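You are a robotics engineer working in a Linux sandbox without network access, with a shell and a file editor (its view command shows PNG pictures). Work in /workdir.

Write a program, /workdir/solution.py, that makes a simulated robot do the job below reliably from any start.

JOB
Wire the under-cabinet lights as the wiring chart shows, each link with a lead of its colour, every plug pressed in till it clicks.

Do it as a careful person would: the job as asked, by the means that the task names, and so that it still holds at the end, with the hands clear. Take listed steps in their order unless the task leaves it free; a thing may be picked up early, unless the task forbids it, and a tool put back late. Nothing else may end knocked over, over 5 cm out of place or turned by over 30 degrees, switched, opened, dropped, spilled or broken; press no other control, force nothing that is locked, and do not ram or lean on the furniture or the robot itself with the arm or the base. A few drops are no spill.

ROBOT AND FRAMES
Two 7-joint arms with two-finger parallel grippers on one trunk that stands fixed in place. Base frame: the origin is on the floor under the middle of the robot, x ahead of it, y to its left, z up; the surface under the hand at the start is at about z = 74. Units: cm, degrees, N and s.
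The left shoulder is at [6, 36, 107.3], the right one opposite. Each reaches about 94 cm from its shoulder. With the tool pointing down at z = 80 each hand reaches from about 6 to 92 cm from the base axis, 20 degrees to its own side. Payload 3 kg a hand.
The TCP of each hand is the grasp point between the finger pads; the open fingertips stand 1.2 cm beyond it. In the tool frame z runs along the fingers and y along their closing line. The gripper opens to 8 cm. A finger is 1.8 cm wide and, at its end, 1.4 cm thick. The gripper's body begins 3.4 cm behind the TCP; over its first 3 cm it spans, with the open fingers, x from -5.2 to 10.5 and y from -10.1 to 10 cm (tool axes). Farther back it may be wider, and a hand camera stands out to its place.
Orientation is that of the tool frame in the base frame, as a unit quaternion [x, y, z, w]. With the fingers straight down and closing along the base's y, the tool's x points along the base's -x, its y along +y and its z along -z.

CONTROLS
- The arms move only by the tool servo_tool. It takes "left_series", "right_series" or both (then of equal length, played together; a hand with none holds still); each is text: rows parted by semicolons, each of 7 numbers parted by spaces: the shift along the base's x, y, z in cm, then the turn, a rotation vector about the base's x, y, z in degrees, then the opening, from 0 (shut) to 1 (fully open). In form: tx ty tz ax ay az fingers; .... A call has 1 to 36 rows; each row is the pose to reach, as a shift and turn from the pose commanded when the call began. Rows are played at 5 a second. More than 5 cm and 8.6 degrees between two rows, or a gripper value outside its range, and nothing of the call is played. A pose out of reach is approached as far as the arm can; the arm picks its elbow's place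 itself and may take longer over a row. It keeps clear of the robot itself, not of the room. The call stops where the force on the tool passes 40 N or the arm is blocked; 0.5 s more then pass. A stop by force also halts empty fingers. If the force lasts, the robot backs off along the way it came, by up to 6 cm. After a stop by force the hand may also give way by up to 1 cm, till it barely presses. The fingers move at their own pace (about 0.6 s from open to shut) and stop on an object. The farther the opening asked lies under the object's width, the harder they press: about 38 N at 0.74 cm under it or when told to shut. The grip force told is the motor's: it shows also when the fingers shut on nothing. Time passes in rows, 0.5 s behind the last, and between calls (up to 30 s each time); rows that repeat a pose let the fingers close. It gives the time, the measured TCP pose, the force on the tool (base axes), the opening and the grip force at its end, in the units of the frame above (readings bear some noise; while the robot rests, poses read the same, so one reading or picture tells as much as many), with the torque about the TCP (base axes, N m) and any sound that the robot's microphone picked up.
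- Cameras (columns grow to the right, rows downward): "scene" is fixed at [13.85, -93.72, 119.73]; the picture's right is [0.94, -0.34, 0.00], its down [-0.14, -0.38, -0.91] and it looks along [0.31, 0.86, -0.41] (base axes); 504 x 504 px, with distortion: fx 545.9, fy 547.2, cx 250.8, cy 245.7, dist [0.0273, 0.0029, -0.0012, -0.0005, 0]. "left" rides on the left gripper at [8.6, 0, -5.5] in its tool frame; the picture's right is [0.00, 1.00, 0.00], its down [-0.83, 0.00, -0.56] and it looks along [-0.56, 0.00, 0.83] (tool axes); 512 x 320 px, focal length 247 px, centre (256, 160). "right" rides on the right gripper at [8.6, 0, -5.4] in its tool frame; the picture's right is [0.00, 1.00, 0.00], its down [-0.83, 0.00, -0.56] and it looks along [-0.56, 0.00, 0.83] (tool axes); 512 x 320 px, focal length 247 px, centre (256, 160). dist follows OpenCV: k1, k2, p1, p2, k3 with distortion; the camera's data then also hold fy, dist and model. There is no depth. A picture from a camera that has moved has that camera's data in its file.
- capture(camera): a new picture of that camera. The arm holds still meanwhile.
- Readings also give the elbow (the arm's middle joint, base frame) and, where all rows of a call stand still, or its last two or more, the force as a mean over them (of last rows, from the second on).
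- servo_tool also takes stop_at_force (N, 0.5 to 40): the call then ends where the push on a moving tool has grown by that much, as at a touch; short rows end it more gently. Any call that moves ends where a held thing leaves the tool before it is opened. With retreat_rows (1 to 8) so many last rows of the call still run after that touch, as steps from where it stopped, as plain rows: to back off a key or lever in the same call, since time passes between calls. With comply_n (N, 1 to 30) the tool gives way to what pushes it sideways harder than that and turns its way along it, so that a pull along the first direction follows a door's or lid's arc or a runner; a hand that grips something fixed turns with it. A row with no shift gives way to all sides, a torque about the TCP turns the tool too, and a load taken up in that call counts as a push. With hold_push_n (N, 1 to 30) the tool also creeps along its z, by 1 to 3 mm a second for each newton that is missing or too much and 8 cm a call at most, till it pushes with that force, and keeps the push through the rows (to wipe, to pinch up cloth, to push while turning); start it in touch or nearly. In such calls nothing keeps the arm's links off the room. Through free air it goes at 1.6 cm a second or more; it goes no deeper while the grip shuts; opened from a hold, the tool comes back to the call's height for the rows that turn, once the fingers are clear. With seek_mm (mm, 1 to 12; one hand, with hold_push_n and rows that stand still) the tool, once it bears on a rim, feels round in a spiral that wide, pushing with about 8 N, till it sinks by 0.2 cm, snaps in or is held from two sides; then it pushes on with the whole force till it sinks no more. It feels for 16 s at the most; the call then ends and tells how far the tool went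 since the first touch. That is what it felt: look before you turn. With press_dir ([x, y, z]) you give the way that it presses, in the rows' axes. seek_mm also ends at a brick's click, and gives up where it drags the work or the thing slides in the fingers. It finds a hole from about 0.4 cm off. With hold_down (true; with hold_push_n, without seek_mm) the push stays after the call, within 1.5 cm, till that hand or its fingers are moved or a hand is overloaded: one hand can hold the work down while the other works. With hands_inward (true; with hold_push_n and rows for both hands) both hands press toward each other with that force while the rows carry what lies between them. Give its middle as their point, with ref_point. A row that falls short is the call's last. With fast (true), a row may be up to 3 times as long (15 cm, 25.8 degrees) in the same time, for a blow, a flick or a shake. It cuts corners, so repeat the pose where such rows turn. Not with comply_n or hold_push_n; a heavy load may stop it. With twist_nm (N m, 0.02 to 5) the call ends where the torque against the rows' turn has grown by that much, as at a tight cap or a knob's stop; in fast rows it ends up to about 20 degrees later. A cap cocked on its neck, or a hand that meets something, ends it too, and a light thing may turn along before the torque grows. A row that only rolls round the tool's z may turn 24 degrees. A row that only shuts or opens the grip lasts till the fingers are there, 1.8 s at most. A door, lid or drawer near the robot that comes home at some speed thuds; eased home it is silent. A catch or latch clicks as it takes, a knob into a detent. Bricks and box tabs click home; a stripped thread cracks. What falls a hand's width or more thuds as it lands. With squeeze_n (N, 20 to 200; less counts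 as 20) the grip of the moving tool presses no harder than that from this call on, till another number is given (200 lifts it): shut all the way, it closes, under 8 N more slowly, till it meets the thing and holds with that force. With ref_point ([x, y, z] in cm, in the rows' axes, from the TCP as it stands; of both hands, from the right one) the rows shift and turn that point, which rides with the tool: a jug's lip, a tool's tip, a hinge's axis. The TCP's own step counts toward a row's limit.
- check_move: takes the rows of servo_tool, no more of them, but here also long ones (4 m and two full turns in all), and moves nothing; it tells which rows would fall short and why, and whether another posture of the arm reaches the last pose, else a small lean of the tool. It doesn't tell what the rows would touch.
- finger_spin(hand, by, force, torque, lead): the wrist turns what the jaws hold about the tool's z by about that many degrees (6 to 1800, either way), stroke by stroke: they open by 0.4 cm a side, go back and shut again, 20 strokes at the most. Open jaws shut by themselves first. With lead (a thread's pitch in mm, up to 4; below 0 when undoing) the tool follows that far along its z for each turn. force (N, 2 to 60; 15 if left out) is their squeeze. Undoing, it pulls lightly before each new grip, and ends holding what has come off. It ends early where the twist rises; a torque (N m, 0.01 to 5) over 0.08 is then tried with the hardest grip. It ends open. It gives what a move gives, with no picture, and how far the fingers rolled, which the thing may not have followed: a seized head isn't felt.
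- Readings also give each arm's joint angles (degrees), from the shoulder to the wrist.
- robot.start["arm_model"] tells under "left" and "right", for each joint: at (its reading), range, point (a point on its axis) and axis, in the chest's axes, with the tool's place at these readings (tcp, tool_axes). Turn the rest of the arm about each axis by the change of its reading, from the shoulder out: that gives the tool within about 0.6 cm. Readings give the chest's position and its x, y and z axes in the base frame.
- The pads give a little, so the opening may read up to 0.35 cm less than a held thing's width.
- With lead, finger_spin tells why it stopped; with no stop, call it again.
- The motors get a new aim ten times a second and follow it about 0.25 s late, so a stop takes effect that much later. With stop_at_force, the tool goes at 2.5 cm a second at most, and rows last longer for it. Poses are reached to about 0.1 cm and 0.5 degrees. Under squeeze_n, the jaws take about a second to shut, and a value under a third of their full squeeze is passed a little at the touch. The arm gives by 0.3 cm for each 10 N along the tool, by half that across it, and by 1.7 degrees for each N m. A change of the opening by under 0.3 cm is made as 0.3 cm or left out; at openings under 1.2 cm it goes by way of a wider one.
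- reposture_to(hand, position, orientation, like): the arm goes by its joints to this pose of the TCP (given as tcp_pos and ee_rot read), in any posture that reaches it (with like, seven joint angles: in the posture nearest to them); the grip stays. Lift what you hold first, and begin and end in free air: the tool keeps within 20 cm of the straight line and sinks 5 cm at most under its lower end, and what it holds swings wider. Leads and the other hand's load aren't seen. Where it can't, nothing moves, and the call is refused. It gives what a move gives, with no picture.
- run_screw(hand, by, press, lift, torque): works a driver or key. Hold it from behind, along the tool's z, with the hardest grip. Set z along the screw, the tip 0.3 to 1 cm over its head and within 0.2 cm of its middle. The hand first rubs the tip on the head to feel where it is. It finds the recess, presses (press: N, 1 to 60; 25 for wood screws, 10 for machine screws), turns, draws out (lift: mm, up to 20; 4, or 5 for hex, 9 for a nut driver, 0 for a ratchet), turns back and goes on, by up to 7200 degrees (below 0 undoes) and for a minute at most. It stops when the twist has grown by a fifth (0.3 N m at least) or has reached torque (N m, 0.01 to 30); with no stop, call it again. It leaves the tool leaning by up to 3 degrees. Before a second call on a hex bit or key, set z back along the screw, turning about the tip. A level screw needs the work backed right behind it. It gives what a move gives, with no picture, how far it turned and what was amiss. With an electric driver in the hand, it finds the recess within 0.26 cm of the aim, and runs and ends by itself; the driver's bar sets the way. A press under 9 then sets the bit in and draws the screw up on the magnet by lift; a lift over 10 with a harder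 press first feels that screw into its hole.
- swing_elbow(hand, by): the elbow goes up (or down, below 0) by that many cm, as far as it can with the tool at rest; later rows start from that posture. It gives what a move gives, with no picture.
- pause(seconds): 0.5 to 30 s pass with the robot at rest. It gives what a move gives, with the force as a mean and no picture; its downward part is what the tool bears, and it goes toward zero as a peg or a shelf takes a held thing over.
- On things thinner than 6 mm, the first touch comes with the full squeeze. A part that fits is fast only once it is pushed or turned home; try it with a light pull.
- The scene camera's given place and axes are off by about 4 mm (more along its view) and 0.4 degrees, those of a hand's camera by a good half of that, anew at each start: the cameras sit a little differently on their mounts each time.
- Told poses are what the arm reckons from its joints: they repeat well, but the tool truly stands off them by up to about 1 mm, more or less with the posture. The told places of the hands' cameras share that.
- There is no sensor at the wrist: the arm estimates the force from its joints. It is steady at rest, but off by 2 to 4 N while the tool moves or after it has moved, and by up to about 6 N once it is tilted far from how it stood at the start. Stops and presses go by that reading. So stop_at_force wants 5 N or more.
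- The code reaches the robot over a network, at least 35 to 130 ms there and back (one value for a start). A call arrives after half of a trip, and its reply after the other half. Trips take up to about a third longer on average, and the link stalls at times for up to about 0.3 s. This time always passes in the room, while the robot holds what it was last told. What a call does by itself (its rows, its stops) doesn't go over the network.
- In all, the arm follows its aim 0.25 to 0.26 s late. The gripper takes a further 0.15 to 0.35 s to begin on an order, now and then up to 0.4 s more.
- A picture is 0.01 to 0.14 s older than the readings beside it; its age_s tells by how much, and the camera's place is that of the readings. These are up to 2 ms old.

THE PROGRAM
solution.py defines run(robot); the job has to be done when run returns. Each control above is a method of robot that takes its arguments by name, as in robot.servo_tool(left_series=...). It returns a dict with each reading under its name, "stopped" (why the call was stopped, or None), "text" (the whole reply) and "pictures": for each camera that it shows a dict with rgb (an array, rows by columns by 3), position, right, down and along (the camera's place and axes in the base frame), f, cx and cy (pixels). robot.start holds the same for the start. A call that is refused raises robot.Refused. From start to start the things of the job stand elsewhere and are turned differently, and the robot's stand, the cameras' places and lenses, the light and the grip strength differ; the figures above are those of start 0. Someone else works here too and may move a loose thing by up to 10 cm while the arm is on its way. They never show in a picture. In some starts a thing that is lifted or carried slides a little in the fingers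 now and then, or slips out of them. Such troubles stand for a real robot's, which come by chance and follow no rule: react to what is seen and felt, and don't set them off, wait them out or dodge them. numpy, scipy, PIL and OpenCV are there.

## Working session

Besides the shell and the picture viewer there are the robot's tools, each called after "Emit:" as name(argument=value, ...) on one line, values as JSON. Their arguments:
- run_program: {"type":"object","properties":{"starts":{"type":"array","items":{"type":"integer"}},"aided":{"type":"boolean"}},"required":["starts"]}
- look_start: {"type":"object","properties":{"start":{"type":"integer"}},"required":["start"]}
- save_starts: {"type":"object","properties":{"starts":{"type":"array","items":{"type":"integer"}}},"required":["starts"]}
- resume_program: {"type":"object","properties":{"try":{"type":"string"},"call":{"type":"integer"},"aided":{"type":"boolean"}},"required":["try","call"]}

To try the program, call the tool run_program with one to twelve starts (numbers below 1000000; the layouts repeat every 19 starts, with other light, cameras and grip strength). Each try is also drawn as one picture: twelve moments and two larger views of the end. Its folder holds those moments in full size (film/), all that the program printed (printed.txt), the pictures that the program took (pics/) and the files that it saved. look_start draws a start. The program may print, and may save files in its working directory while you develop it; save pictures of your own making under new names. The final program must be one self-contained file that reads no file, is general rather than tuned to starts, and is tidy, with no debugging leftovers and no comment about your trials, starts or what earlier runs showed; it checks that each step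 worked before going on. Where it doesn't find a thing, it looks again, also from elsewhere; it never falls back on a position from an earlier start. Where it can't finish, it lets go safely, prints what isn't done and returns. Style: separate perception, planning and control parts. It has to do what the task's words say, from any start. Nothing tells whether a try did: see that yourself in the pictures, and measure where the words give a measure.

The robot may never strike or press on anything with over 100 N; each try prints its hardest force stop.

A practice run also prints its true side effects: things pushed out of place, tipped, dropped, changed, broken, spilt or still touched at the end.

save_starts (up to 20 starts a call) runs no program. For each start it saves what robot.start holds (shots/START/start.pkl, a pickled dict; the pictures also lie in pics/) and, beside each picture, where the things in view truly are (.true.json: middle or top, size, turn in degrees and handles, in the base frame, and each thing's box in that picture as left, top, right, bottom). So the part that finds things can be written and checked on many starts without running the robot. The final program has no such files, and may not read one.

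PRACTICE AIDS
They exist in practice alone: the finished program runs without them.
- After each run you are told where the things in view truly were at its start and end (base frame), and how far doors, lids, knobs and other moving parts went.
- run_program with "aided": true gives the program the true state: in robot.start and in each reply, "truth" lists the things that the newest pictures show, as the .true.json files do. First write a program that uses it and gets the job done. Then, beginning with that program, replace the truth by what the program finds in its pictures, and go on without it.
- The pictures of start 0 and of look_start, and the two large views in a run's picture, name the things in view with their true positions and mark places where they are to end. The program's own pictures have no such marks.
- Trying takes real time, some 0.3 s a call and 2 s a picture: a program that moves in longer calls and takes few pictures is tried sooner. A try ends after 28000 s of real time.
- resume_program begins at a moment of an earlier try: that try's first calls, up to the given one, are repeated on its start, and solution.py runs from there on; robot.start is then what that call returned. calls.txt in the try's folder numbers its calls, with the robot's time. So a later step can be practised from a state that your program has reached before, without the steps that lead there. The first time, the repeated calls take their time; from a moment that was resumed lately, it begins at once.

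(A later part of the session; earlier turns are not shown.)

```bash
cd /workdir && python tmp/t64.py 050 | cut -c1-260
```

```text
050_start100 range  ('137', '52') l cost 1.96 s 42 off 0.93 dr 180 lean 8 | (array([0.07, 0.21]), 9) | seek ('[-0.2   0.07  0.69]', 'T', 'F') regrips 1 
050_start100 sink   ('107', '33') r cost 2.04 s 42 off 0.93 dr 180 lean 8 | (array([0.19, 0.09]), 6) | seek ('[ 0.21 -0.03  0.81]', 'T', 'F') regrips 1 
050_start105 range  ('128', '53') r cost 3.08 s 42 off 0.93 dr 180 lean 8 | None | seek None regrips 0 the fingers hold no plug
050_start105 range RESEAT ('143', '84') l cost 0.8 s 50 off 0.93 dr 90 lean 0 | (array([-0.01, -0.05]), 1) | seek ('[-0.06 -0.11 -0.06]', 'T', 'T') regrips 1 
050_start105 range RESEAT ('107', '83') l cost 1.77 s 50 off 0.93 dr 90 lean 0 | (array([-0.01, -0.1 ]), 0) | seek ('[-0.   -0.08 -0.01]', 'T', 'T') regrips 1 
050_start105 range RESEAT ('139', '82') r cost 1.63 s 50 off 0.93 dr 90 lean 0 | (array([0.02, 0.05]), 2) | seek ('[-0.08  0.32 -0.01]', 'T', 'T') regrips 1 
050_start105 range RESEAT ('94', '78') r cost 1.9 s 50 off 0.93 dr 90 lean 0 | (array([-0.13,  0.14]), 2) | seek ('[-0.04  0.33 -0.01]', 'T', 'T') regrips 1 
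050_start105 range RESEAT ('97', '90') l cost 2.21 s 50 off 0.93 dr 0 lean 0 | (array([ 0.06, -0.01]), 1) | seek ('[-0.09 -0.12  0.04]', 'T', 'T') regrips 1 
050_start105 range  ('35', '91') l cost 8.62 s 42 off 0.93 dr 180 lean 8 | None | seek None regrips 0 something is in the fingers' way
050_start105 range RESEAT ('37', '92') l cost 3.81 s 42 off 0.55 dr 30 lean 0 | (array([0.18, 0.  ]), 7) | seek ('[ 0.15 -0.09  0.2 ]', 'T', 'T') regrips 1 
050_start105 range RESEAT ('49', '90') r cost 3.04 s 42 off 0.93 dr 90 lean 0 | (array([-0.07, -0.  ]), 2) | seek ('[-0.12 -0.08 -0.06]', 'T', 'T') regrips 1 
050_start105 range RESEAT ('55', '91') r cost 3.68 s -60 off -0.93 dr 90 lean 0 | (array([ 0.07, -0.04]), 2) | seek ('[-0.14  0.03 -0.1 ]', 'T', 'T') regrips 1 
050_start105 range RESEAT ('67', '88') r cost 2.98 s 50 off 0.93 dr 90 lean 0 | (array([0.18, 0.05]), 1) | seek ('[-0.07  0.3   0.19]', 'T', 'T') regrips 1 
050_start105 range RESEAT None l cost 6.96 s -60 off -0.93 dr 90 lean 0 | (array([0.13, 0.  ]), 3) | seek ('[-0.05 -0.15 -0.04]', 'T', 'T') regrips 1 
050_start110 range  ('116', '31') l cost 1.96 s 42 off 0.93 dr 180 lean 8 | (array([0.17, 0.2 ]), 10) | seek ('[0.56 0.09 1.  ]', 'T', 'F') regrips 1 
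050_start110 sink   ('140', '52') r cost 2.4 s 42 off 0.93 dr 90 lean 8 | (array([-0.04,  0.24]), 11) | seek ('[0.29 0.03 0.92]', 'T', 'F') regrips 2 
050_start119 range  ('128', '51') l cost 2.26 s 42 off 0.93 dr 90 lean 8 | (array([-0.17,  0.17]), 11) | seek ('[0.05 0.08 0.55]', 'T', 'F') regrips 1 
050_start119 sink   ('120', '34') r cost 1.98 s 42 off 0.93 dr 180 lean 8 | (array([-0.05,  0.21]), 10) | seek ('[ 0.14 -0.1   0.68]', 'T', 'F') regrips 1 
050_start147 range  ('-136', '53') l cost 2.45 s 42 off 0.93 dr 180 lean 8 | (array([-0.02,  0.06]), 9) | seek ('[ 0.25 -0.02  0.52]', 'T', 'F') regrips 1 
050_start147 sink   ('121', '24') l cost 2.01 s 42 off 0.93 dr 180 lean 8 | (array([0.1 , 0.17]), 8) | seek ('[ 0.09 -0.03  0.37]', 'T', 'T') regrips 1 
050_start150 range RESEAT None l cost 1.57 s 50 off 0.93 dr 180 lean 0 | (array([-1.01,  0.14]), 14) | seek ('[-0.07  0.08 -0.34]', 'T', 'F') regrips 1 the fingers hold no plug
050_start150 range  ('178', '57') l cost 6.44 s 34 off 0.93 dr 90 lean 0 | (array([ 0.22, -0.02]), 6) | seek ('[-0.03 -0.07  0.1 ]', 'T', 'T') regrips 1 
050_start150 range  ('-90', '58') r cost 2.47 s 42 off 0.93 dr 180 lean 8 | None | seek None regrips 0 the fingers hold no plug
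050_start150 range RESEAT ('-102', '87') l cost 1.35 s 50 off 0.93 dr 90 lean 0 | (array([-0.15,  0.11]), 4) | seek ('[-0.13 -0.13 -0.1 ]', 'T', 'T') regrips 1 
050_start150 range RESEAT ('-110', '87') l cost 1.32 s 50 off 0.93 dr 90 lean 0 | (array([-0.02,  0.14]), 2) | seek ('[-0.06 -0.07 -0.02]', 'T', 'T') regrips 1 
050_start150 range RESEAT ('-132', '87') l cost 1.32 s 42 off 0.93 dr 90 lean 0 | (array([-0.08,  0.07]), 1) | seek ('[ 0.   -0.09 -0.06]', 'T', 'T') regrips 1 
050_start150 range RESEAT ('-91', '89') l cost 1.32 s 50 off 0.93 dr 90 lean 0 | (array([ 0.14, -0.04]), 3) | seek ('[0.05 0.   0.1 ]', 'T', 'T') regrips 1 
050_start150 range RESEAT ('-105', '88') r cost 3.86 s 34 off 0.93 dr 0 lean 0 | (array([-0.04,  0.14]), 1) | seek ('[-0.09  0.02  0.  ]', 'T', 'T') regrips 1 
050_start150 range  ('175', '65') l cost 10.62 s 50 off 0.93 dr 180 lean 16 | None | seek None regrips 0 something is in the fingers' way
050_start150 range RESEAT ('173', '65') l cost 2.29 s 42 off 0.93 dr 90 lean 0 | (array([-0.06,  0.17]), 2) | seek ('[-0.06 -0.17  0.  ]', 'T', 'T') regrips 1 
050_start150 range RESEAT ('-123', '66') r cost 2.59 s 42 off 0.93 dr 0 lean 0 | (array([-0.03,  0.06]), 0) | seek ('[-0.05 -0.   -0.01]', 'T', 'T') regrips 1 
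050_start150 range RESEAT None r cost 2.36 s 50 off 0.55 dr 30 lean 0 | (array([-0.02,  0.05]), 0) | seek ('[-0.03  0.03 -0.09]', 'T', 'T') regrips 1 
050_start150 range  ('149', '66') l cost 9.58 s 60 off 0.55 dr 135 lean 8 | None | seek None regrips 0 something is in the fingers' way
050_start150 range RESEAT ('147', '60') l cost 3.79 s 50 off 0.55 dr 45 lean 0 | (array([-0.07,  0.07]), 1) | seek ('[-0.03 -0.07 -0.01]', 'T', 'T') regrips 1 
```

```bash
cd /workdir && grep -vE '^ |^$' runs/050_start150/trace.txt | cut -c1-250 | head -120
```

```text
board [60.    5.92 74.03 -0.04] 24 26 {'left': array([ 0.  , -0.33,  0.17,  0.19,  0.14, -0.05]), 'right': array([ 0.07, -0.25, -0.1 , -0.2 ,  0.23, -0.02])}
loose [('white', [54.9, 4.5], 0.99), ('white', [56.8, 8.4], 0.99), ('red', [47.0, 23.8], 0.99), ('blue', [47.7, -15.0], 0.98), ('white', [52.0, -25.6], 0.98), ('blue', [45.3, -11.2], 0.98), ('red', [45.1, 27.9], 0.98), ('white', [52.9, -30.0], 0.96),
===== ('white', 'hub 2', 'range IN') 0
transfer right 3.65 slant 40 offset 0.93 droll 0 grasp z [ 0.76 -0.12 -0.64] end z [-0.22  0.6  -0.77] 75 goal y [-0.94 -0.34  0.  ] lean 0
hover [-0.23 -0.37  0.  ] [-0.01 -0.03  0.  ] 0.79 0.79 1.0
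truth white barrel plug [48.8, 13.9, 74.6] yaw -101.0 tilt 90 | err [-0.03 -0.13  0.08] mine az -11 tilt 90
seek [-0.1   0.39 -0.01] turned 0.9 w 1.26 True True
regrip [ 0.11 -0.03 -0.06] 1
===== ('white', 'hub 2', 'range IN') 0
loose [('red', [47.0, 23.8], 0.99), ('blue', [47.7, -15.0], 0.98), ('white', [52.0, -25.6], 0.98), ('blue', [45.3, -11.2], 0.98), ('red', [45.1, 27.9], 0.98), ('white', [52.9, -30.0], 0.96), ('white', [56.8, 8.5], 0.95), ('black', [49.5, 33.1], 0.94)
free [([-3.3, 2.8, 0.5], [0.86, -0.5, 0.04], -12, 0.92), ([3.6, -2.5, 5.8], [-0.21, -0.13, -0.97], 9, 0.9), ([-5.1, -1.7, 1.0], [0.86, -0.42, 0.29], -44, 0.81)]
loose [('red', [47.0, 23.8], 0.99), ('blue', [47.7, -15.0], 0.98), ('white', [52.0, -25.6], 0.98), ('blue', [45.3, -11.2], 0.98), ('red', [45.1, 27.9], 0.98), ('white', [56.7, 8.6], 0.96), ('white', [52.9, -30.0], 0.96), ('black', [49.5, 33.1], 0.94)
free [([-3.3, 2.7, 0.7], [0.87, -0.49, 0.04], -26, 0.96), ([-5.0, -1.7, 0.9], [0.93, -0.37, 0.07], 43, 0.83), ([20.6, 13.1, 6.7], [-0.28, 0.94, 0.17], 47, 0.69), ([2.1, 6.1, 4.1], [-0.29, 0.1, 0.95], 49, 0.52)]
RESEAT [-0.94 -0.34  0.  ]
transfer left 1.57 slant 50 offset 0.93 droll 180 grasp z [ 0.44 -0.63 -0.64] end z [ 0.38 -0.66 -0.64] 55 goal y [-0.87 -0.5   0.  ] lean 0
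seek [-0.07  0.08 -0.34] turned 6.1 w 1.18 True False
regrip [ 0.03 -0.02 -0.04] 1
SETBACK the fingers hold no plug
inspect 6 []
===== ('white', 'hub 2', 'range IN') 1
loose [('white', [52.3, -25.6], 0.99), ('white', [53.1, -30.0], 0.99), ('red', [47.1, 23.8], 0.99), ('white', [55.3, 4.3], 0.99), ('white', [56.9, 8.6], 0.99), ('red', [45.2, 27.8], 0.98), ('blue', [48.0, -14.9], 0.98), ('blue', [45.2, -11.3], 0.97),
free [([-7.8, -31.6, 0.7], [0.98, 0.21, -0.0], 2, 0.99), ([-6.9, -36.0, 0.7], [0.98, 0.21, -0.01], 0, 0.99), ([-3.2, 2.7, 0.7], [0.87, -0.49, 0.02], 1, 0.99), ([-4.9, -1.7, 0.7], [0.93, -0.38, 0.01], 3, 0.98), ([-4.3, -6.4, 1.4], [-0.84, 0.02, -0.55]
loose [('white', [52.3, -25.6], 0.99), ('white', [53.1, -30.0], 0.99), ('red', [47.1, 23.8], 0.99), ('white', [55.3, 4.3], 0.99), ('white', [56.8, 8.8], 0.99), ('red', [45.2, 27.8], 0.98), ('blue', [48.0, -14.9], 0.98), ('blue', [45.1, -11.4], 0.97),
free [([-4.3, -6.4, 1.4], [-0.84, 0.03, -0.54], -18, 0.99), ([-3.3, 2.8, 0.7], [0.87, -0.5, 0.05], -5, 0.99), ([-5.0, -1.7, 0.6], [0.92, -0.38, 0.02], 0, 0.99), ([5.4, -3.7, 5.6], [-0.18, 0.91, 0.36], 8, 0.87), ([2.7, -6.7, 5.5], [0.84, -0.17, 0.52],
transfer left 6.44 slant 34 offset 0.93 droll 90 grasp z [-0.4   0.04 -0.92] end z [-0.43 -0.36 -0.83] 29 goal y [-0.77 -0.64  0.  ] lean 0
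hover [ 0.02 -0.04 -0.01] [ 0.  0. -0.] 0.99 0.99 1.0
truth white barrel plug [55.8, -0.4, 75.4] yaw 95.0 tilt 57 | err [-0.02 -0.09  0.06] mine az 178 tilt 57
seek [-0.03 -0.07  0.1 ] turned 1.1 w 1.26 True True
regrip [ 0.07  0.01 -0.13] 2
===== ('white', 'hub 2', 'range IN') 0
loose [('white', [52.3, -25.6], 0.99), ('white', [53.1, -30.0], 0.99), ('red', [47.1, 23.8], 0.99), ('white', [56.9, 8.8], 0.99), ('white', [54.9, 4.3], 0.99), ('red', [45.2, 27.8], 0.98), ('blue', [48.0, -14.9], 0.98), ('blue', [45.1, -11.4], 0.97),
free [([-3.3, 2.7, 0.7], [0.86, -0.51, 0.05], -13, 0.99), ([-4.9, -1.7, 0.7], [0.93, -0.38, 0.0], -2, 0.97), ([-2.3, -5.9, 1.7], [0.0, -0.85, -0.53], 42, 0.9), ([-0.1, -5.8, 9.9], [-0.73, -0.49, -0.47], 17, 0.68)]
truth white barrel plug [57.8, 0.0, 75.6] yaw -26.0 tilt 57 | err [-0.1   0.07  0.16] mine az -90 tilt 58
transfer right 2.47 slant 42 offset 0.93 droll 180 grasp z [ 0.31 -0.32 -0.9 ] end z [ 0.56  0.   -0.83] 34 goal y [-0. -1.  0.] lean 8
hover [-0.07 -0.07 -0.03] [ 0.03  0.02 -0.03] 0.93 0.97 1.0
truth white barrel plug [57.8, 0.0, 75.6] yaw -26.0 tilt 57 | err [-0.18 -0.01  0.13] mine az -88 tilt 56
SETBACK the fingers hold no plug
===== ('white', 'hub 2', 'range IN') 1
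loose [('white', [52.3, -25.6], 0.99), ('white', [53.1, -30.0], 0.99), ('red', [47.1, 23.8], 0.99), ('white', [55.3, 4.3], 0.99), ('red', [45.2, 27.8], 0.98), ('white', [56.4, 8.7], 0.98), ('blue', [48.0, -14.9], 0.98), ('blue', [45.1, -11.4], 0.97),
free [([-5.0, -1.7, 0.6], [0.92, -0.38, -0.0], 0, 0.97), ([-3.3, 2.8, 0.6], [0.87, -0.49, 0.01], 3, 0.97), ([-1.5, -8.6, 0.9], [-0.21, -0.98, -0.05], -29, 0.94), ([0.9, -5.0, 8.6], [-0.41, -0.45, -0.79], 8, 0.61)]
truth white barrel plug [58.6, -2.7, 74.9] yaw -20.0 tilt 87 | err [-0.07  0.08  0.01] mine az -102 tilt 87
RESEAT [-0.77 -0.64  0.  ]
transfer left 1.35 slant 50 offset 0.93 droll 90 grasp z [ 0.69  0.32 -0.64] end z [ 0.66  0.38 -0.64] 64 goal y [-0.87 -0.5   0.  ] lean 0
seek [-0.13 -0.13 -0.1 ] turned 3.0 w 1.22 True True
regrip [ 0.04 -0.01 -0.05] 3
inspect 6 ['hub 2']
===== ('white', 'hub 2', 'range IN') 2
loose [('white', [52.3, -25.6], 0.99), ('white', [53.1, -30.0], 0.99), ('red', [47.1, 23.8], 0.99), ('white', [56.7, 8.7], 0.99), ('red', [45.2, 27.8], 0.98), ('blue', [48.0, -14.9], 0.98), ('blue', [45.1, -11.4], 0.97), ('white', [55.0, 4.3], 0.96),
free [([-3.3, 2.8, 0.7], [0.87, -0.49, 0.03], 0, 0.97), ([-4.9, -1.6, 0.7], [0.92, -0.39, 0.01], -2, 0.93), ([-3.4, -7.0, 1.1], [-0.34, -0.94, -0.06], -42, 0.92), ([1.4, -4.1, 8.8], [0.89, 0.28, 0.36], 79, 0.51)]
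truth white barrel plug [56.7, -1.1, 75.0] yaw -23.0 tilt 88 | err [-0.04  0.08  0.14] mine az -110 tilt 87
RESEAT [-0.87 -0.5   0.  ]
transfer left 1.32 slant 50 offset 0.93 droll 90 grasp z [ 0.74  0.2  -0.64] end z [ 0.66  0.38 -0.64] 68 goal y [-0.87 -0.5   0.  ] lean 0
seek [-0.06 -0.07 -0.02] turned 1.8 w 1.26 True True
regrip [ 0.03 -0.02 -0.08] 4
inspect 6 ['hub 2']
===== ('white', 'hub 2', 'range IN') 3
loose [('white', [52.3, -25.6], 0.99), ('white', [53.1, -30.0], 0.99), ('red', [47.1, 23.8], 0.99), ('white', [56.9, 8.7], 0.99), ('red', [45.2, 27.8], 0.98), ('blue', [48.0, -14.9], 0.98), ('white', [55.0, 4.3], 0.97), ('blue', [45.1, -11.4], 0.97),
free [([-4.9, -1.7, 0.7], [0.93, -0.38, 0.0], -2, 0.95), ([-4.3, -6.5, 0.9], [-0.66, -0.75, -0.05], -38, 0.92), ([-3.3, 2.7, 0.7], [0.87, -0.49, 0.02], 3, 0.91), ([1.0, -4.4, 8.2], [0.97, 0.02, 0.24], -7, 0.57), ([-9.8, 0.2, 0.2], [-0.94, 0.31, -0.13
truth white barrel plug [55.8, -0.5, 74.9] yaw -45.0 tilt 88 | err [-0.05  0.02  0.08] mine az -132 tilt 87
RESEAT [-0.87 -0.5   0.  ]
transfer left 1.32 slant 42 offset 0.93 droll 90 grasp z [ 0.65  0.17 -0.74] end z [ 0.33  0.58 -0.74] 63 goal y [-0.5  -0.87  0.  ] lean 0
seek [ 0.   -0.09 -0.06] turned 1.3 w 1.26 True True
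regrip [ 0.04 -0.02 -0.08] 5
inspect 6 ['hub 2']
===== ('white', 'hub 2', 'range IN') 4
loose [('white', [52.3, -25.6], 0.99), ('white', [53.1, -30.0], 0.99), ('red', [47.1, 23.8], 0.99), ('white', [56.8, 8.8], 0.99), ('red', [45.2, 27.8], 0.98), ('blue', [48.0, -14.9], 0.98), ('blue', [45.1, -11.4], 0.97), ('white', [55.0, 4.1], 0.97),
free [([-3.3, 2.7, 0.7], [0.87, -0.5, 0.03], -5, 0.97), ([-5.0, -1.7, 0.7], [0.93, -0.38, 0.0], 0, 0.95), ([-1.0, -9.9, 1.0], [-0.02, -1.0, -0.02], 45, 0.95), ([0.9, -6.0, 9.3], [-0.79, -0.61, -0.02], 19, 0.58), ([-16.3, 4.0, 0.2], [-0.72, 0.69, -0.0
truth white barrel plug [59.1, -4.0, 75.0] yaw -3.0 tilt 88 | err [-0.14  0.08  0.06] mine az -91 tilt 89
RESEAT [-0.5  -0.87  0.  ]
transfer left 1.32 slant 50 offset 0.93 droll 90 grasp z [ 0.54  0.54 -0.64] end z [ 0.49  0.59 -0.64] 65 goal y [-0.64 -0.77  0.  ] lean 0
seek [0.05 0.   0.1 ] turned 1.3 w 1.22 True True
regrip [ 0.04 -0.   -0.05] 6
inspect 6 ['hub 2']
===== ('white', 'hub 2', 'range IN') 5
loose [('white', [52.3, -25.6], 0.99), ('white', [53.1, -30.0], 0.99), ('red', [47.1, 23.8], 0.99), ('white', [56.8, 8.8], 0.99), ('red', [45.2, 27.8], 0.98), ('blue', [48.0, -14.9], 0.98), ('blue', [45.1, -11.4], 0.97), ('white', [54.9, 4.1], 0.96),
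free [([-3.3, 2.7, 0.6], [0.86, -0.5, 0.04], -5, 0.97), ([-5.0, -1.7, 0.6], [0.92, -0.4, 0.06], -23, 0.93), ([-1.9, -9.8, 0.9], [-0.27, -0.96, -0.03], -37, 0.89), ([0.9, -5.7, 9.0], [-0.71, -0.65, -0.27], 17, 0.73), ([-16.4, 4.1, 0.1], [-0.72, 0.69, 
truth white barrel plug [58.1, -3.8, 74.9] yaw -16.0 tilt 90 | err [-0.02  0.    0.01] mine az -105 tilt 88
RESEAT [-0.64 -0.77  0.  ]
transfer right 3.86 slant 34 offset 0.93 droll 0 grasp z [-0.32  0.46 -0.83] end z [ 0.56  0.   -0.83] 28 goal y [0. 1. 0.] lean 0
seek [-0.09  0.02  0.  ] turned 1.8 w 1.26 True True
regrip [ 0.06  0.01 -0.04] 7
inspect 6 ['hub 2']
===== ('red', 'dimmer OUT', 'hub IN') 0
loose [('white', [53.1, -30.0], 0.99), ('white', [52.3, -25.5], 0.99), ('red', [46.8, 23.7], 0.99), ('white', [55.1, 4.3], 0.99), ('red', [45.1, 27.8], 0.97), ('blue', [45.2, -11.2], 0.97), ('blue', [47.8, -14.9], 0.96), ('black', [49.6, 33.1], 0.89)
transfer right 1.87 slant 40 offset 0.93 droll 0 grasp z [ 0.71  0.29 -0.64] end z [ 0.32  0.56 -0.77] 67 goal y [-0.87  0.5   0.  ] lean 0
hover [0.1  0.08 0.  ] [-0.    0.01  0.  ] 0.99 0.99 1.0
truth red barrel plug [45.2, 28.0, 74.6] yaw -67.0 tilt 90 | err [-0.08 -0.14  0.08] mine az 23 tilt 90
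seek [-0.18 -0.28  0.36] turned 0.4 w 1.26 True False
regrip [ 0.07  0.15 -1.37] 8
regrip [ 0.    0.07 -0.05] 8
===== ('red', 'dimmer OUT', 'hub IN') 0
loose [('white', [53.1, -30.0], 0.99), ('white', [52.3, -25.5], 0.99), ('white', [55.1, 4.3], 0.99), ('blue', [45.2, -11.2], 0.97), ('blue', [47.8, -14.9], 0.96), ('black', [49.6, 33.1], 0.89), ('black', [50.7, 37.4], 0.89), ('white', [56.7, 8.9], 0.
free [([-3.2, 17.7, 1.7], [-0.51, -0.6, -0.62], 35, 0.97)]
truth red barrel plug [56.9, 23.7, 75.6] yaw 111.0 tilt 50 | err [-0.06 -0.01  0.15] mine az -130 tilt 52
transfer left 1.54 slant 50 offset 0.93 droll 180 grasp z [ 0.16 -0.21 -0.96] end z [ 0.72  0.26 -0.64] 62 goal y [ 0.34 -0.94  0.  ] lean 0
hover [-0.03 -0.04 -0.05] [ 0.01 -0.01  0.  ] 0.97 0.98 1.0
truth red barrel plug [56.9, 23.7, 75.6] yaw 111.0 tilt 50 | err [-0.08 -0.05  0.1 ] mine az -130 tilt 52
seek [-0.14 -0.05 -0.08] turned 1.1 w 1.26 True True
regrip [ 0.01 -0.05  0.02] 9
===== ('black', 'driver OUT', 'dimmer IN') 0
transfer left 3.37 slant -58 offset -0.93 droll 0 grasp z [ 0.52 -0.12 -0.85] end z [ 0.55 -0.65 -0.53] 26 goal y [-0.77 -0.64  0.  ] lean 0
hover [-0.11  0.    0.  ] [-0.   -0.01  0.  ] 0.94 0.94 1.0
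truth black barrel plug [49.4, 33.1, 74.6] yaw -105.0 tilt 90 | err [-0.02 -0.02  0.08] mine az -13 tilt 90
seek [ 0.03  0.16 -0.03] turned 1.6 w 1.22 True True
regrip [ 0.08  0.07 -0.05] 10
===== ('black', 'driver OUT', 'dimmer IN') 0
loose [('white', [53.1, -30.0], 0.99), ('white', [52.3, -25.5], 0.99), ('white', [55.1, 4.3], 0.99), ('blue', [45.2, -11.2], 0.97), ('blue', [47.8, -14.9], 0.96), ('white', [56.7, 8.9], 0.87)]
free [([-1.7, 21.9, 1.5], [-0.59, 0.52, -0.62], -29, 0.89), ([9.3, 15.1, 3.1], [-0.69, -0.38, 0.61], -20, 0.6)]
truth black barrel plug [58.3, 27.9, 75.6] yaw 74.0 tilt 51 | err [ 0.06 -0.16 -0.04] mine az 139 tilt 51
transfer left 2.66 slant 42 offset 0.93 droll 180 grasp z [ 0.05  0.39 -0.92] end z [ 0.63 -0.23 -0.74] 34 goal y [-0.34 -0.94  0.  ] lean 0
hover [-0.04  0.06  0.12] [ 0.04 -0.03 -0.06] 0.88 0.89 1.0
truth black barrel plug [58.3, 27.9, 75.6] yaw 74.0 tilt 51 | err [ 0.02 -0.09  0.09] mine az 138 tilt 47
seek [0.02 0.05 0.07] turned 2.7 w 1.26 True True
regrip [ 0.01  0.07 -0.03] 11
===== ('blue', 'corner IN', 'range OUT') 0
transfer left 2.45 slant 40 offset 0.93 droll 180 grasp z [ 0.62  0.45 -0.64] end z [ 0.32 -0.56 -0.77] 65 goal y [-0.87 -0.5   0.  ] lean 0
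hover [ 0.15 -0.08  0.  ] [ 0.01 -0.01  0.  ] 0.99 0.99 1.0
truth white barrel plug [52.1, -25.6, 74.6] yaw -78.0 tilt 90 | err [-4.27 10.52  0.08] mine az 35 tilt 90
seek [-0.04 -0.09  0.05] turned 2.9 w 1.26 True True
regrip [ 0.08 -0.08 -0.12] 12
```

```bash
cd /workdir && cat dev/vv.py; cat dev/tr.py; sed -n 1,110p runs/050_start150/trace.txt | cut -c1-230
```

```text
exec(open('/workdir/dev/load.py').read())
L=loadlog(sys.argv[1]); idx=[i for i in eval(sys.argv[2]) if i<len(L)]; sc=float(sys.argv[4]) if len(sys.argv)>4 else 1
ims=[]
for i in idx:
    im=L[i][2]['rgb'][:,:,::-1]
    im=np.ascontiguousarray(im if L[i][1]=='scene' else im[::-1,::-1]); im=cv2.resize(im,None,fx=sc,fy=sc,interpolation=cv2.INTER_AREA if sc<1 else cv2.INTER_CUBIC)
    cv2.putText(im,f'#{i} {L[i][1][0]} c{L[i][0]}',(4,im.shape[0]-6),0,0.5,(0,255,255),1); ims.append(im)
cv2.imwrite('/workdir/tmp/v.png',mont(ims,int(sys.argv[3]) if len(sys.argv)>3 else 4)); print(len(L))
import sys,re
# compact trace: python dev/tr.py RUN [from_call] [to_call]
lo=int(sys.argv[2]) if len(sys.argv)>2 else 0; hi=int(sys.argv[3]) if len(sys.argv)>3 else 1e9
n=0; cap=None; prev=''
for l in open(f'/workdir/runs/{sys.argv[1]}/trace.txt'):
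    l=l.rstrip(); m=re.match(r'  (\d+) ',l)
    if m: n=int(m.group(1))
    c=re.search(r'capture \w+ #(\d+)',l)
    if c: cap=c.group(1)
    if lo<=n<=hi:
        if not m:
            if not l.startswith(('inspect','loose')) or 'all' in sys.argv: print(f'[{n} #{cap}]',l[:230])
        elif "stop_at_force': 8" in prev and "4 rows'}" in l: print(f'[{n}] closed w',re.search(r' w (\S+)',l).group(1))
        elif ('STOP' in l and 'seek_mm' not in l) or 'leant' in l or 'pop' in l or 'thud' in l or 'fall short' in l: print(f'[{n}]',re.sub(r'; the commanded.*?one','',l[l.find('STOP') if 'STOP' in l else l.find('}'):])[:170])
    prev=l
  1 reposture_to {'hand': 'left', 'position': [32.0, 62.0, 112.0], 'orientation': [-0.4, 0.9, 0.0, 0.0], 'like': [-45.0, -25.0, 0.0, 140.0, 0.0, 60.0, 0.0]} t=2/2 [31.96, 61.99, 112.03] w 7.99 F [-0.2, -1.3, -1.1] q [-46, -34, 0, 
  2 reposture_to {'hand': 'right', 'position': [42.0, 0.0, 106.0], 'orientation': [0.0, 1.0, 0.0, 0.1], 'like': [35.0, 10.0, 0.0, 125.0, 0.0, 60.0, 35.0]} t=4/3 [41.99, 0.01, 105.94] w 7.99 F [0.6, -1.4, -0.1] q [49, -9, -2, 133, 
  3 capture right #0
  4 reposture_to {'hand': 'right', 'position': [58.0, -10.0, 106.0], 'orientation': [-0.3, 1.0, -0.0, -0.0], 'like': [96.8, 53.1, -92.9, 104.8, 50.8, 86.4, -41.5]} t=8/7 [58.02, -9.92, 106.0] w 7.99 F [0.5, 0.4, 0.3] q [97, 49, -9
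  5 check_move {'right_series': '5 rows'} every row is in reach
  6 servo_tool {'right_series': '5 rows'} t=10/9 [63.85, -10.1, 91.03] w 7.99 F [-0.8, -0.1, 2.0] q [81, 60, -73, 100, 58, 73, -43] 
  7 capture right #1
  8 servo_tool {'right_series': '6 rows'} t=12/11 [68.89, -12.47, 92.18] w 7.99 F [0.2, -0.6, 0.2] q [53, 67, -66, 64, 57, 105, -4] 
  9 capture right #2
  10 servo_tool {'right_series': '6 rows'} t=14/13 [64.65, -20.29, 90.23] w 7.99 F [0.5, -1.7, 0.5] q [76, 64, -78, 106, 68, 78, 11] 
  11 capture right #3
  12 servo_tool {'right_series': '6 rows'} t=15/15 [45.87, -27.38, 98.99] w 7.99 F [1.9, 0.0, 0.8] q [98, 50, -98, 128, 41, 94, -26] 
  13 capture right #4
  14 servo_tool {'right_series': '6 rows'} t=18/17 [40.57, -5.35, 98.55] w 7.99 F [0.9, 0.8, 1.0] q [124, 59, -99, 128, 59, 92, -3] 
  15 capture right #5
  16 servo_tool {'right_series': '4 rows'} t=19/19 [43.99, -5.39, 106.08] w 7.99 F [0.2, -0.2, 1.1] q [118, 55, -103, 117, 52, 98, -2] 
  17 reposture_to {'hand': 'right', 'position': [32.0, -62.0, 112.0], 'orientation': [0.4, 0.9, 0.0, 0.0], 'like': [-45.0, -25.0, 0.0, 140.0, 0.0, 60.0, 0.0]} t=24/23 [31.95, -62.03, 112.04] w 7.99 F [0.3, 0.6, 1.2] q [-46, -34, 0
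  18 reposture_to {'hand': 'left', 'position': [58.0, 11.2, 106.0], 'orientation': [0.3, 1.0, 0.0, -0.0], 'like': [97.3, 45.9, -90.0, 106.7, 44.5, 81.5, -39.4]} t=29/26 [57.96, 11.15, 105.94] w 7.99 F [-0.3, 0.6, -0.6] q [97, 42, 
  19 check_move {'left_series': '5 rows'} every row is in reach
  20 servo_tool {'left_series': '5 rows'} t=31/28 [63.96, 11.26, 91.06] w 7.99 F [-1.2, -1.2, 0.0] q [78, 53, -68, 102, 52, 68, -42] 
  21 capture left #6
  22 servo_tool {'left_series': '6 rows'} t=33/30 [68.81, 13.55, 92.14] w 7.99 F [1.2, -1.2, -0.6] q [52, 63, -61, 67, 52, 101, -4] 
  23 capture left #7
  24 servo_tool {'left_series': '6 rows'} t=35/32 [64.74, 19.62, 90.32] w 7.99 F [-0.1, -1.3, -0.7] q [75, 59, -75, 106, 63, 75, 14] 
  25 capture left #8
  26 servo_tool {'left_series': '8 rows'} t=37/34 [45.75, 38.55, 98.95] w 7.99 F [1.0, -2.0, -0.8] q [88, 44, -99, 131, 33, 87, -35] 
  27 capture left #9
  28 servo_tool {'left_series': '6 rows'} t=39/36 [40.57, 16.58, 98.55] w 7.99 F [0.7, -0.6, -0.3] q [124, 56, -106, 139, 52, 87, -14] 
  29 capture left #10
board [60.    5.92 74.03 -0.04] 24 26 {'left': array([ 0.  , -0.33,  0.17,  0.19,  0.14, -0.05]), 'right': array([ 0.07, -0.25, -0.1 , -0.2 ,  0.23, -0.02])}
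loose [('white', [54.9, 4.5], 0.99), ('white', [56.8, 8.4], 0.99), ('red', [47.0, 23.8], 0.99), ('blue', [47.7, -15.0], 0.98), ('white', [52.0, -25.6], 0.98), ('blue', [45.3, -11.2], 0.98), ('red', [45.1, 27.9], 0.98), ('white', [
===== ('white', 'hub 2', 'range IN') 0
  30 servo_tool {'left_series': '4 rows'} t=49/59 [44.05, 16.68, 106.03] w 7.99 F [0.5, -0.5, -1.5] q [118, 53, -111, 128, 46, 95, -13] 
  31 reposture_to {'hand': 'left', 'position': [32.0, 62.0, 112.0], 'orientation': [-0.4, 0.9, 0.0, 0.0], 'like': [-45.0, -25.0, 0.0, 140.0, 0.0, 60.0, 0.0]} t=54/64 [32.01, 61.98, 112.01] w 7.99 F [0.4, -0.6, -1.0] q [-46, -34, 0
  32 reposture_to {'hand': 'right', 'position': [44.0, 10.2, 106.0], 'orientation': [0.9, -0.1, 0.4, 0.0], 'like': [-43.6, -19.4, 98.2, 125.3, -44.7, 38.0, -80.5]} t=58/66 [44.05, 10.19, 105.99] w 7.99 F [0.9, -2.0, 0.7] q [-43, -
  33 check_move {'right_series': '12 rows'} right hand would fall short: row 9, 10, 11, 12 (row 9: joint 3, 7 at its end (1 is at the shoulder); short by 0.5 cm and 69.0 degrees; another posture of the arm reaches the last pose)
  34 reposture_to {'hand': 'right', 'position': [44.0, 10.2, 106.0], 'orientation': [0.9, -0.1, 0.4, 0.0], 'like': [-39.8, -33.8, 92.1, 127.4, -22.8, 30.6, -94.8]} t=59/69 [44.04, 10.14, 106.0] w 7.99 F [-0.6, -0.3, 1.9] q [-40, -
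  35 check_move {'right_series': '12 rows'} right hand would fall short: row 10, 11, 12 (row 10: joint 3, 7 at its end (1 is at the shoulder); short by 0.4 cm and 38.0 degrees; another posture of the arm reaches the last pose)
  36 reposture_to {'hand': 'right', 'position': [44.6, 14.9, 106.0], 'orientation': [0.9, -0.1, 0.4, 0.0], 'like': [21.3, 16.1, 45.4, 112.3, -71.1, 64.2, -67.4]} t=62/72 [44.57, 14.9, 105.96] w 7.99 F [1.0, -2.8, 0.9] q [20, 16, 4
  37 check_move {'right_series': '12 rows'} every row is in reach
transfer right 3.65 slant 40 offset 0.93 droll 0 grasp z [ 0.76 -0.12 -0.64] end z [-0.22  0.6  -0.77] 75 goal y [-0.94 -0.34  0.  ] lean 0
  38 servo_tool {'right_series': '6 rows'} t=64/74 [44.55, 14.82, 83.76] w 7.99 F [0.9, -1.2, 2.9] q [31, 40, 35, 111, -93, 64, -45] 
  39 capture right #11
hover [-0.23 -0.37  0.  ] [-0.01 -0.03  0.  ] 0.79 0.79 1.0
truth white barrel plug [48.8, 13.9, 74.6] yaw -101.0 tilt 90 | err [-0.03 -0.13  0.08] mine az -11 tilt 90
  40 servo_tool {'right_series': '4 rows'} t=66/76 [46.78, 14.22, 78.38] w 2.89 F [-0.2, -0.8, 0.2] q [31, 48, 32, 106, -97, 64, -42] 
    near [48.8, 13.9, 74.6] yaw -101.0 tilt 90 in tool [-1.58 -0.08  4.  ]
  41 servo_tool {'right_series': '7 rows', 'stop_at_force': 8} t=68/79 [48.13, 13.81, 75.58] w 2.89 F [1.5, -3.1, 0.5] q [32, 52, 30, 103, -100, 63, -41] 
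    near [48.8, 13.9, 74.6] yaw -101.0 tilt 90 in tool [-0.34 -0.22  1.12]
    near [47.9, 9.5, 74.7] yaw -101.0 tilt 89 in tool [-0.27  4.27  1.04]
  42 servo_tool {'right_series': '4 rows'} t=70/84 [48.14, 13.84, 75.64] w 1.26 F [1.4, -1.8, 2.1] q [32, 52, 30, 103, -100, 63, -41] 
    near [48.8, 13.7, 75.0] yaw -101.0 tilt 93 in tool [-0.05  0.01  0.93]
    near [47.9, 9.4, 74.7] yaw -97.0 tilt 89 in tool [-0.31  4.4   1.09]
  43 servo_tool {'right_series': '5 rows'} t=72/88 [48.15, 13.88, 77.63] w 1.26 F [1.7, -1.1, 0.7] q [31, 49, 31, 105, -98, 63, -43] 
    near [48.8, 13.7, 77.0] yaw -101.0 tilt 93 in tool [-0.05  0.05  0.92]
  44 servo_tool {'right_series': '35 rows'} t=80/109 [64.17, 2.52, 83.28] w 1.26 F [-0.7, -0.5, -0.6] q [-21, 69, 59, 94, -21, 42, -80] 
    near [64.0, 3.1, 82.6] yaw -161.0 tilt 3 in tool [-0.03 -0.04  0.91]
  45 capture right #12
    near [64.0, 3.1, 82.6] yaw -161.0 tilt 3 in tool [-0.03 -0.04  0.91]
  46 servo_tool {'right_series': '3 rows', 'hold_push_n': 25, 'seek_mm': 6, 'press_dir': [0, 0, -1]} t=87/127 [64.07, 2.91, 80.52] w 1.26 F [-0.9, -0.5, 0.6] q [-20, 72, 58, 92, -21, 41, -82] STOP stopped in row 3 (right hand): it
    near [63.9, 3.5, 79.9] yaw -161.0 tilt 3 in tool [-0.06 -0.05  0.87]
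seek [-0.1   0.39 -0.01] turned 0.9 w 1.26 True True
  47 servo_tool {'right_series': '4 rows'} t=89/130 [64.07, 2.91, 80.52] w 2.26 F [-1.8, -0.2, 1.0] q [-20, 72, 58, 92, -21, 41, -82] 
    near [63.9, 3.5, 79.9] yaw -161.0 tilt 3 in tool [-0.06 -0.05  0.87]
  48 servo_tool {'right_series': '3 rows', 'stop_at_force': 12} t=90/131 [64.11, 2.63, 80.78] w 2.26 F [-1.6, -0.4, 2.3] q [-20, 71, 58, 94, -21, 40, -81] 
    near [63.9, 3.5, 79.9] yaw -161.0 tilt 3 in tool [-0.12 -0.09  1.25]
  49 servo_tool {'right_series': '4 rows'} t=92/132 [64.15, 2.62, 80.8] w 1.22 F [-1.3, -0.2, 1.8] q [-20, 71, 58, 94, -21, 40, -81] 
    near [63.9, 3.5, 79.9] yaw -161.0 tilt 3 in tool [-0.12 -0.06  1.28]
  50 servo_tool {'right_series': '29 rows', 'stop_at_force': 22} t=94/137 [64.23, 2.63, 80.77] w 1.26 F [-2.2, -1.4, 2.0] q [-20, 71, 58, 93, -21, 40, -82] STOP stopped in row 10 (right hand): the force on the tool changed by as m
    near [63.9, 3.5, 79.9] yaw -161.0 tilt 3 in tool [-0.15  0.02  1.26]
regrip [ 0.11 -0.03 -0.06] 1
  51 servo_tool {'right_series': '4 rows'} t=96/139 [64.11, 2.69, 80.8] w 2.26 F [-1.7, -0.8, -0.3] q [-20, 71, 58, 94, -21, 40, -81] 
    near [63.9, 3.5, 79.9] yaw -161.0 tilt 3 in tool [-0.06 -0.07  1.23]
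  52 servo_tool {'right_series': '5 rows', 'stop_at_force': 12} t=99/141 [65.92, -2.42, 83.27] w 2.26 F [-0.9, -0.6, 0.7] q [-26, 68, 60, 95, -20, 44, -84] 
  53 servo_tool {'right_series': '13 rows', 'stop_at_force': 12} t=107/146 [65.95, -2.49, 100.96] w 2.26 F [-0.8, -1.3, 0.0] q [-32, 55, 71, 95, -13, 56, -79] 
  54 servo_tool {'right_series': '4 rows'} t=108/147 [57.97, -2.53, 105.95] w 2.26 F [-2.3, -2.1, 0.7] q [-46, 47, 83, 111, -10, 53, -74] 
===== ('white', 'hub 2', 'range IN') 0
  55 reposture_to {'hand': 'right', 'position': [52.8, 9.4, 106.0], 'orientation': [0.4, 0.9, -0.0, 0.0], 'like': [50.0, 19.0, -5.6, 94.7, -2.4, 66.8, 95.6]} t=113/151 [52.89, 9.38, 106.07] w 2.26 F [2.1, 0.0, 1.4] q [49, 19, -4, 
  56 check_move {'right_series': '7 rows'} every row is in reach
  57 servo_tool {'right_series': '4 rows'} t=115/153 [52.85, 9.34, 92.47] w 7.99 F [-0.3, 0.6, 1.0] q [48, 27, -4, 103, -3, 50, 97] 
  58 capture right #13
  59 servo_tool {'right_series': '7 rows'} t=117/155 [48.51, 3.46, 90.98] w 7.99 F [-0.3, 0.2, 0.5] q [43, 16, 0, 126, -16, 31, 56] 
  60 capture right #14
  61 servo_tool {'right_series': '7 rows'} t=119/157 [52.9, -2.6, 92.47] w 7.99 F [-1.8, -0.1, 2.1] q [25, 15, 11, 124, -2, 38, -13] 
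  62 capture right #15
  63 servo_tool {'right_series': '8 rows'} t=121/159 [58.23, 3.38, 97.04] w 7.99 F [-0.3, 1.8, 0.1] q [29, 37, 6, 78, 9, 85, 32] 
  64 capture right #16
loose [('red', [47.0, 23.8], 0.99), ('blue', [47.7, -15.0], 0.98), ('white', [52.0, -25.6], 0.98), ('blue', [45.3, -11.2], 0.98), ('red', [45.1, 27.9], 0.98), ('white', [52.9, -30.0], 0.96), ('white', [56.8, 8.5], 0.95), ('black',
free [([-3.3, 2.8, 0.5], [0.86, -0.5, 0.04], -12, 0.92), ([3.6, -2.5, 5.8], [-0.21, -0.13, -0.97], 9, 0.9), ([-5.1, -1.7, 1.0], [0.86, -0.42, 0.29], -44, 0.81)]
  65 servo_tool {'right_series': '4 rows'} t=129/185 [57.98, 3.34, 106.03] w 7.99 F [-1.0, -1.0, 1.2] q [28, 34, 7, 70, 9, 96, 34] 
  66 reposture_to {'hand': 'right', 'position': [32.0, -62.0, 112.0], 'orientation': [0.4, 0.9, 0.0, 0.0], 'like': [-45.0, -25.0, 0.0, 140.0, 0.0, 60.0, 0.0]} t=132/188 [31.93, -62.06, 111.98] w 7.99 F [0.8, -0.1, 1.6] q [-46, -34
  67 reposture_to {'hand': 'left', 'position': [58.0, 9.8, 106.0], 'orientation': [0.4, 0.9, -0.0, 0.0], 'like': [24.7, 4.5, 1.7, 115.5, 1.8, 56.3, -24.6]} t=135/190 [58.05, 9.79, 106.01] w 7.99 F [-0.6, -0.7, -0.5] q [25, 5, 2, 1
  68 check_move {'left_series': '7 rows'} every row is in reach
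  69 servo_tool {'left_series': '3 rows'} t=136/191 [60.35, 9.85, 95.83] w 7.99 F [-0.5, -0.8, -0.8] q [24, 15, 2, 117, 2, 44, -26] 
  70 capture left #17
  71 servo_tool {'left_series': '7 rows'} t=138/194 [55.96, 3.42, 94.11] w 7.99 F [-0.3, 0.0, -0.6] q [39, 14, -5, 124, -9, 34, 42] 
  72 capture left #18
  73 servo_tool {'left_series': '7 rows'} t=140/196 [60.45, -3.13, 95.8] w 7.99 F [-1.4, -0.3, -1.2] q [44, 28, -9, 97, 0, 55, 86] 
  74 capture left #19
  75 servo_tool {'left_series': '8 rows'} t=143/198 [66.15, 3.48, 100.48] w 7.99 F [1.1, 0.1, -0.3] q [24, 46, 2, 57, 9, 98, 25] 
  76 capture left #20
loose [('red', [47.0, 23.8], 0.99), ('blue', [47.7, -15.0], 0.98), ('white', [52.0, -25.6], 0.98), ('blue', [45.3, -11.2], 0.98), ('red', [45.1, 27.9], 0.98), ('white', [56.7, 8.6], 0.96), ('white', [52.9, -30.0], 0.96), ('black',
free [([-3.3, 2.7, 0.7], [0.87, -0.49, 0.04], -26, 0.96), ([-5.0, -1.7, 0.9], [0.93, -0.37, 0.07], 43, 0.83), ([20.6, 13.1, 6.7], [-0.28, 0.94, 0.17], 47, 0.69), ([2.1, 6.1, 4.1], [-0.29, 0.1, 0.95], 49, 0.52)]
RESEAT [-0.94 -0.34  0.  ]
  77 servo_tool {'left_series': '4 rows'} t=156/219 [57.87, 3.42, 106.11] w 7.99 F [1.2, -1.1, 0.0] q [26, 26, 4, 82, 10, 93, 28] 
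  78 reposture_to {'hand': 'left', 'position': [58.0, 11.1, 106.0], 'orientation': [0.4, 0.8, -0.2, 0.4], 'like': [50.9, -4.4, -24.4, 134.7, 80.9, 20.4, -100.8]} t=159/222 [58.02, 11.16, 105.97] w 7.99 F [0.6, -0.4, -0.8] q [50, -
  79 check_move {'left_series': '12 rows'} every row is in reach
transfer left 1.57 slant 50 offset 0.93 droll 180 grasp z [ 0.44 -0.63 -0.64] end z [ 0.38 -0.66 -0.64] 55 goal y [-0.87 -0.5   0.  ] lean 0
  80 servo_tool {'left_series': '6 rows'} t=161/224 [58.51, 10.99, 83.64] w 7.99 F [0.4, 1.2, -1.3] q [48, 27, -24, 128, 124, 36, -142] 
  81 servo_tool {'left_series': '4 rows'} t=162/228 [61.58, 6.45, 81.61] w 2.92 F [0.0, 1.1, -2.6] q [48, 35, -22, 118, 126, 35, -139] 
```

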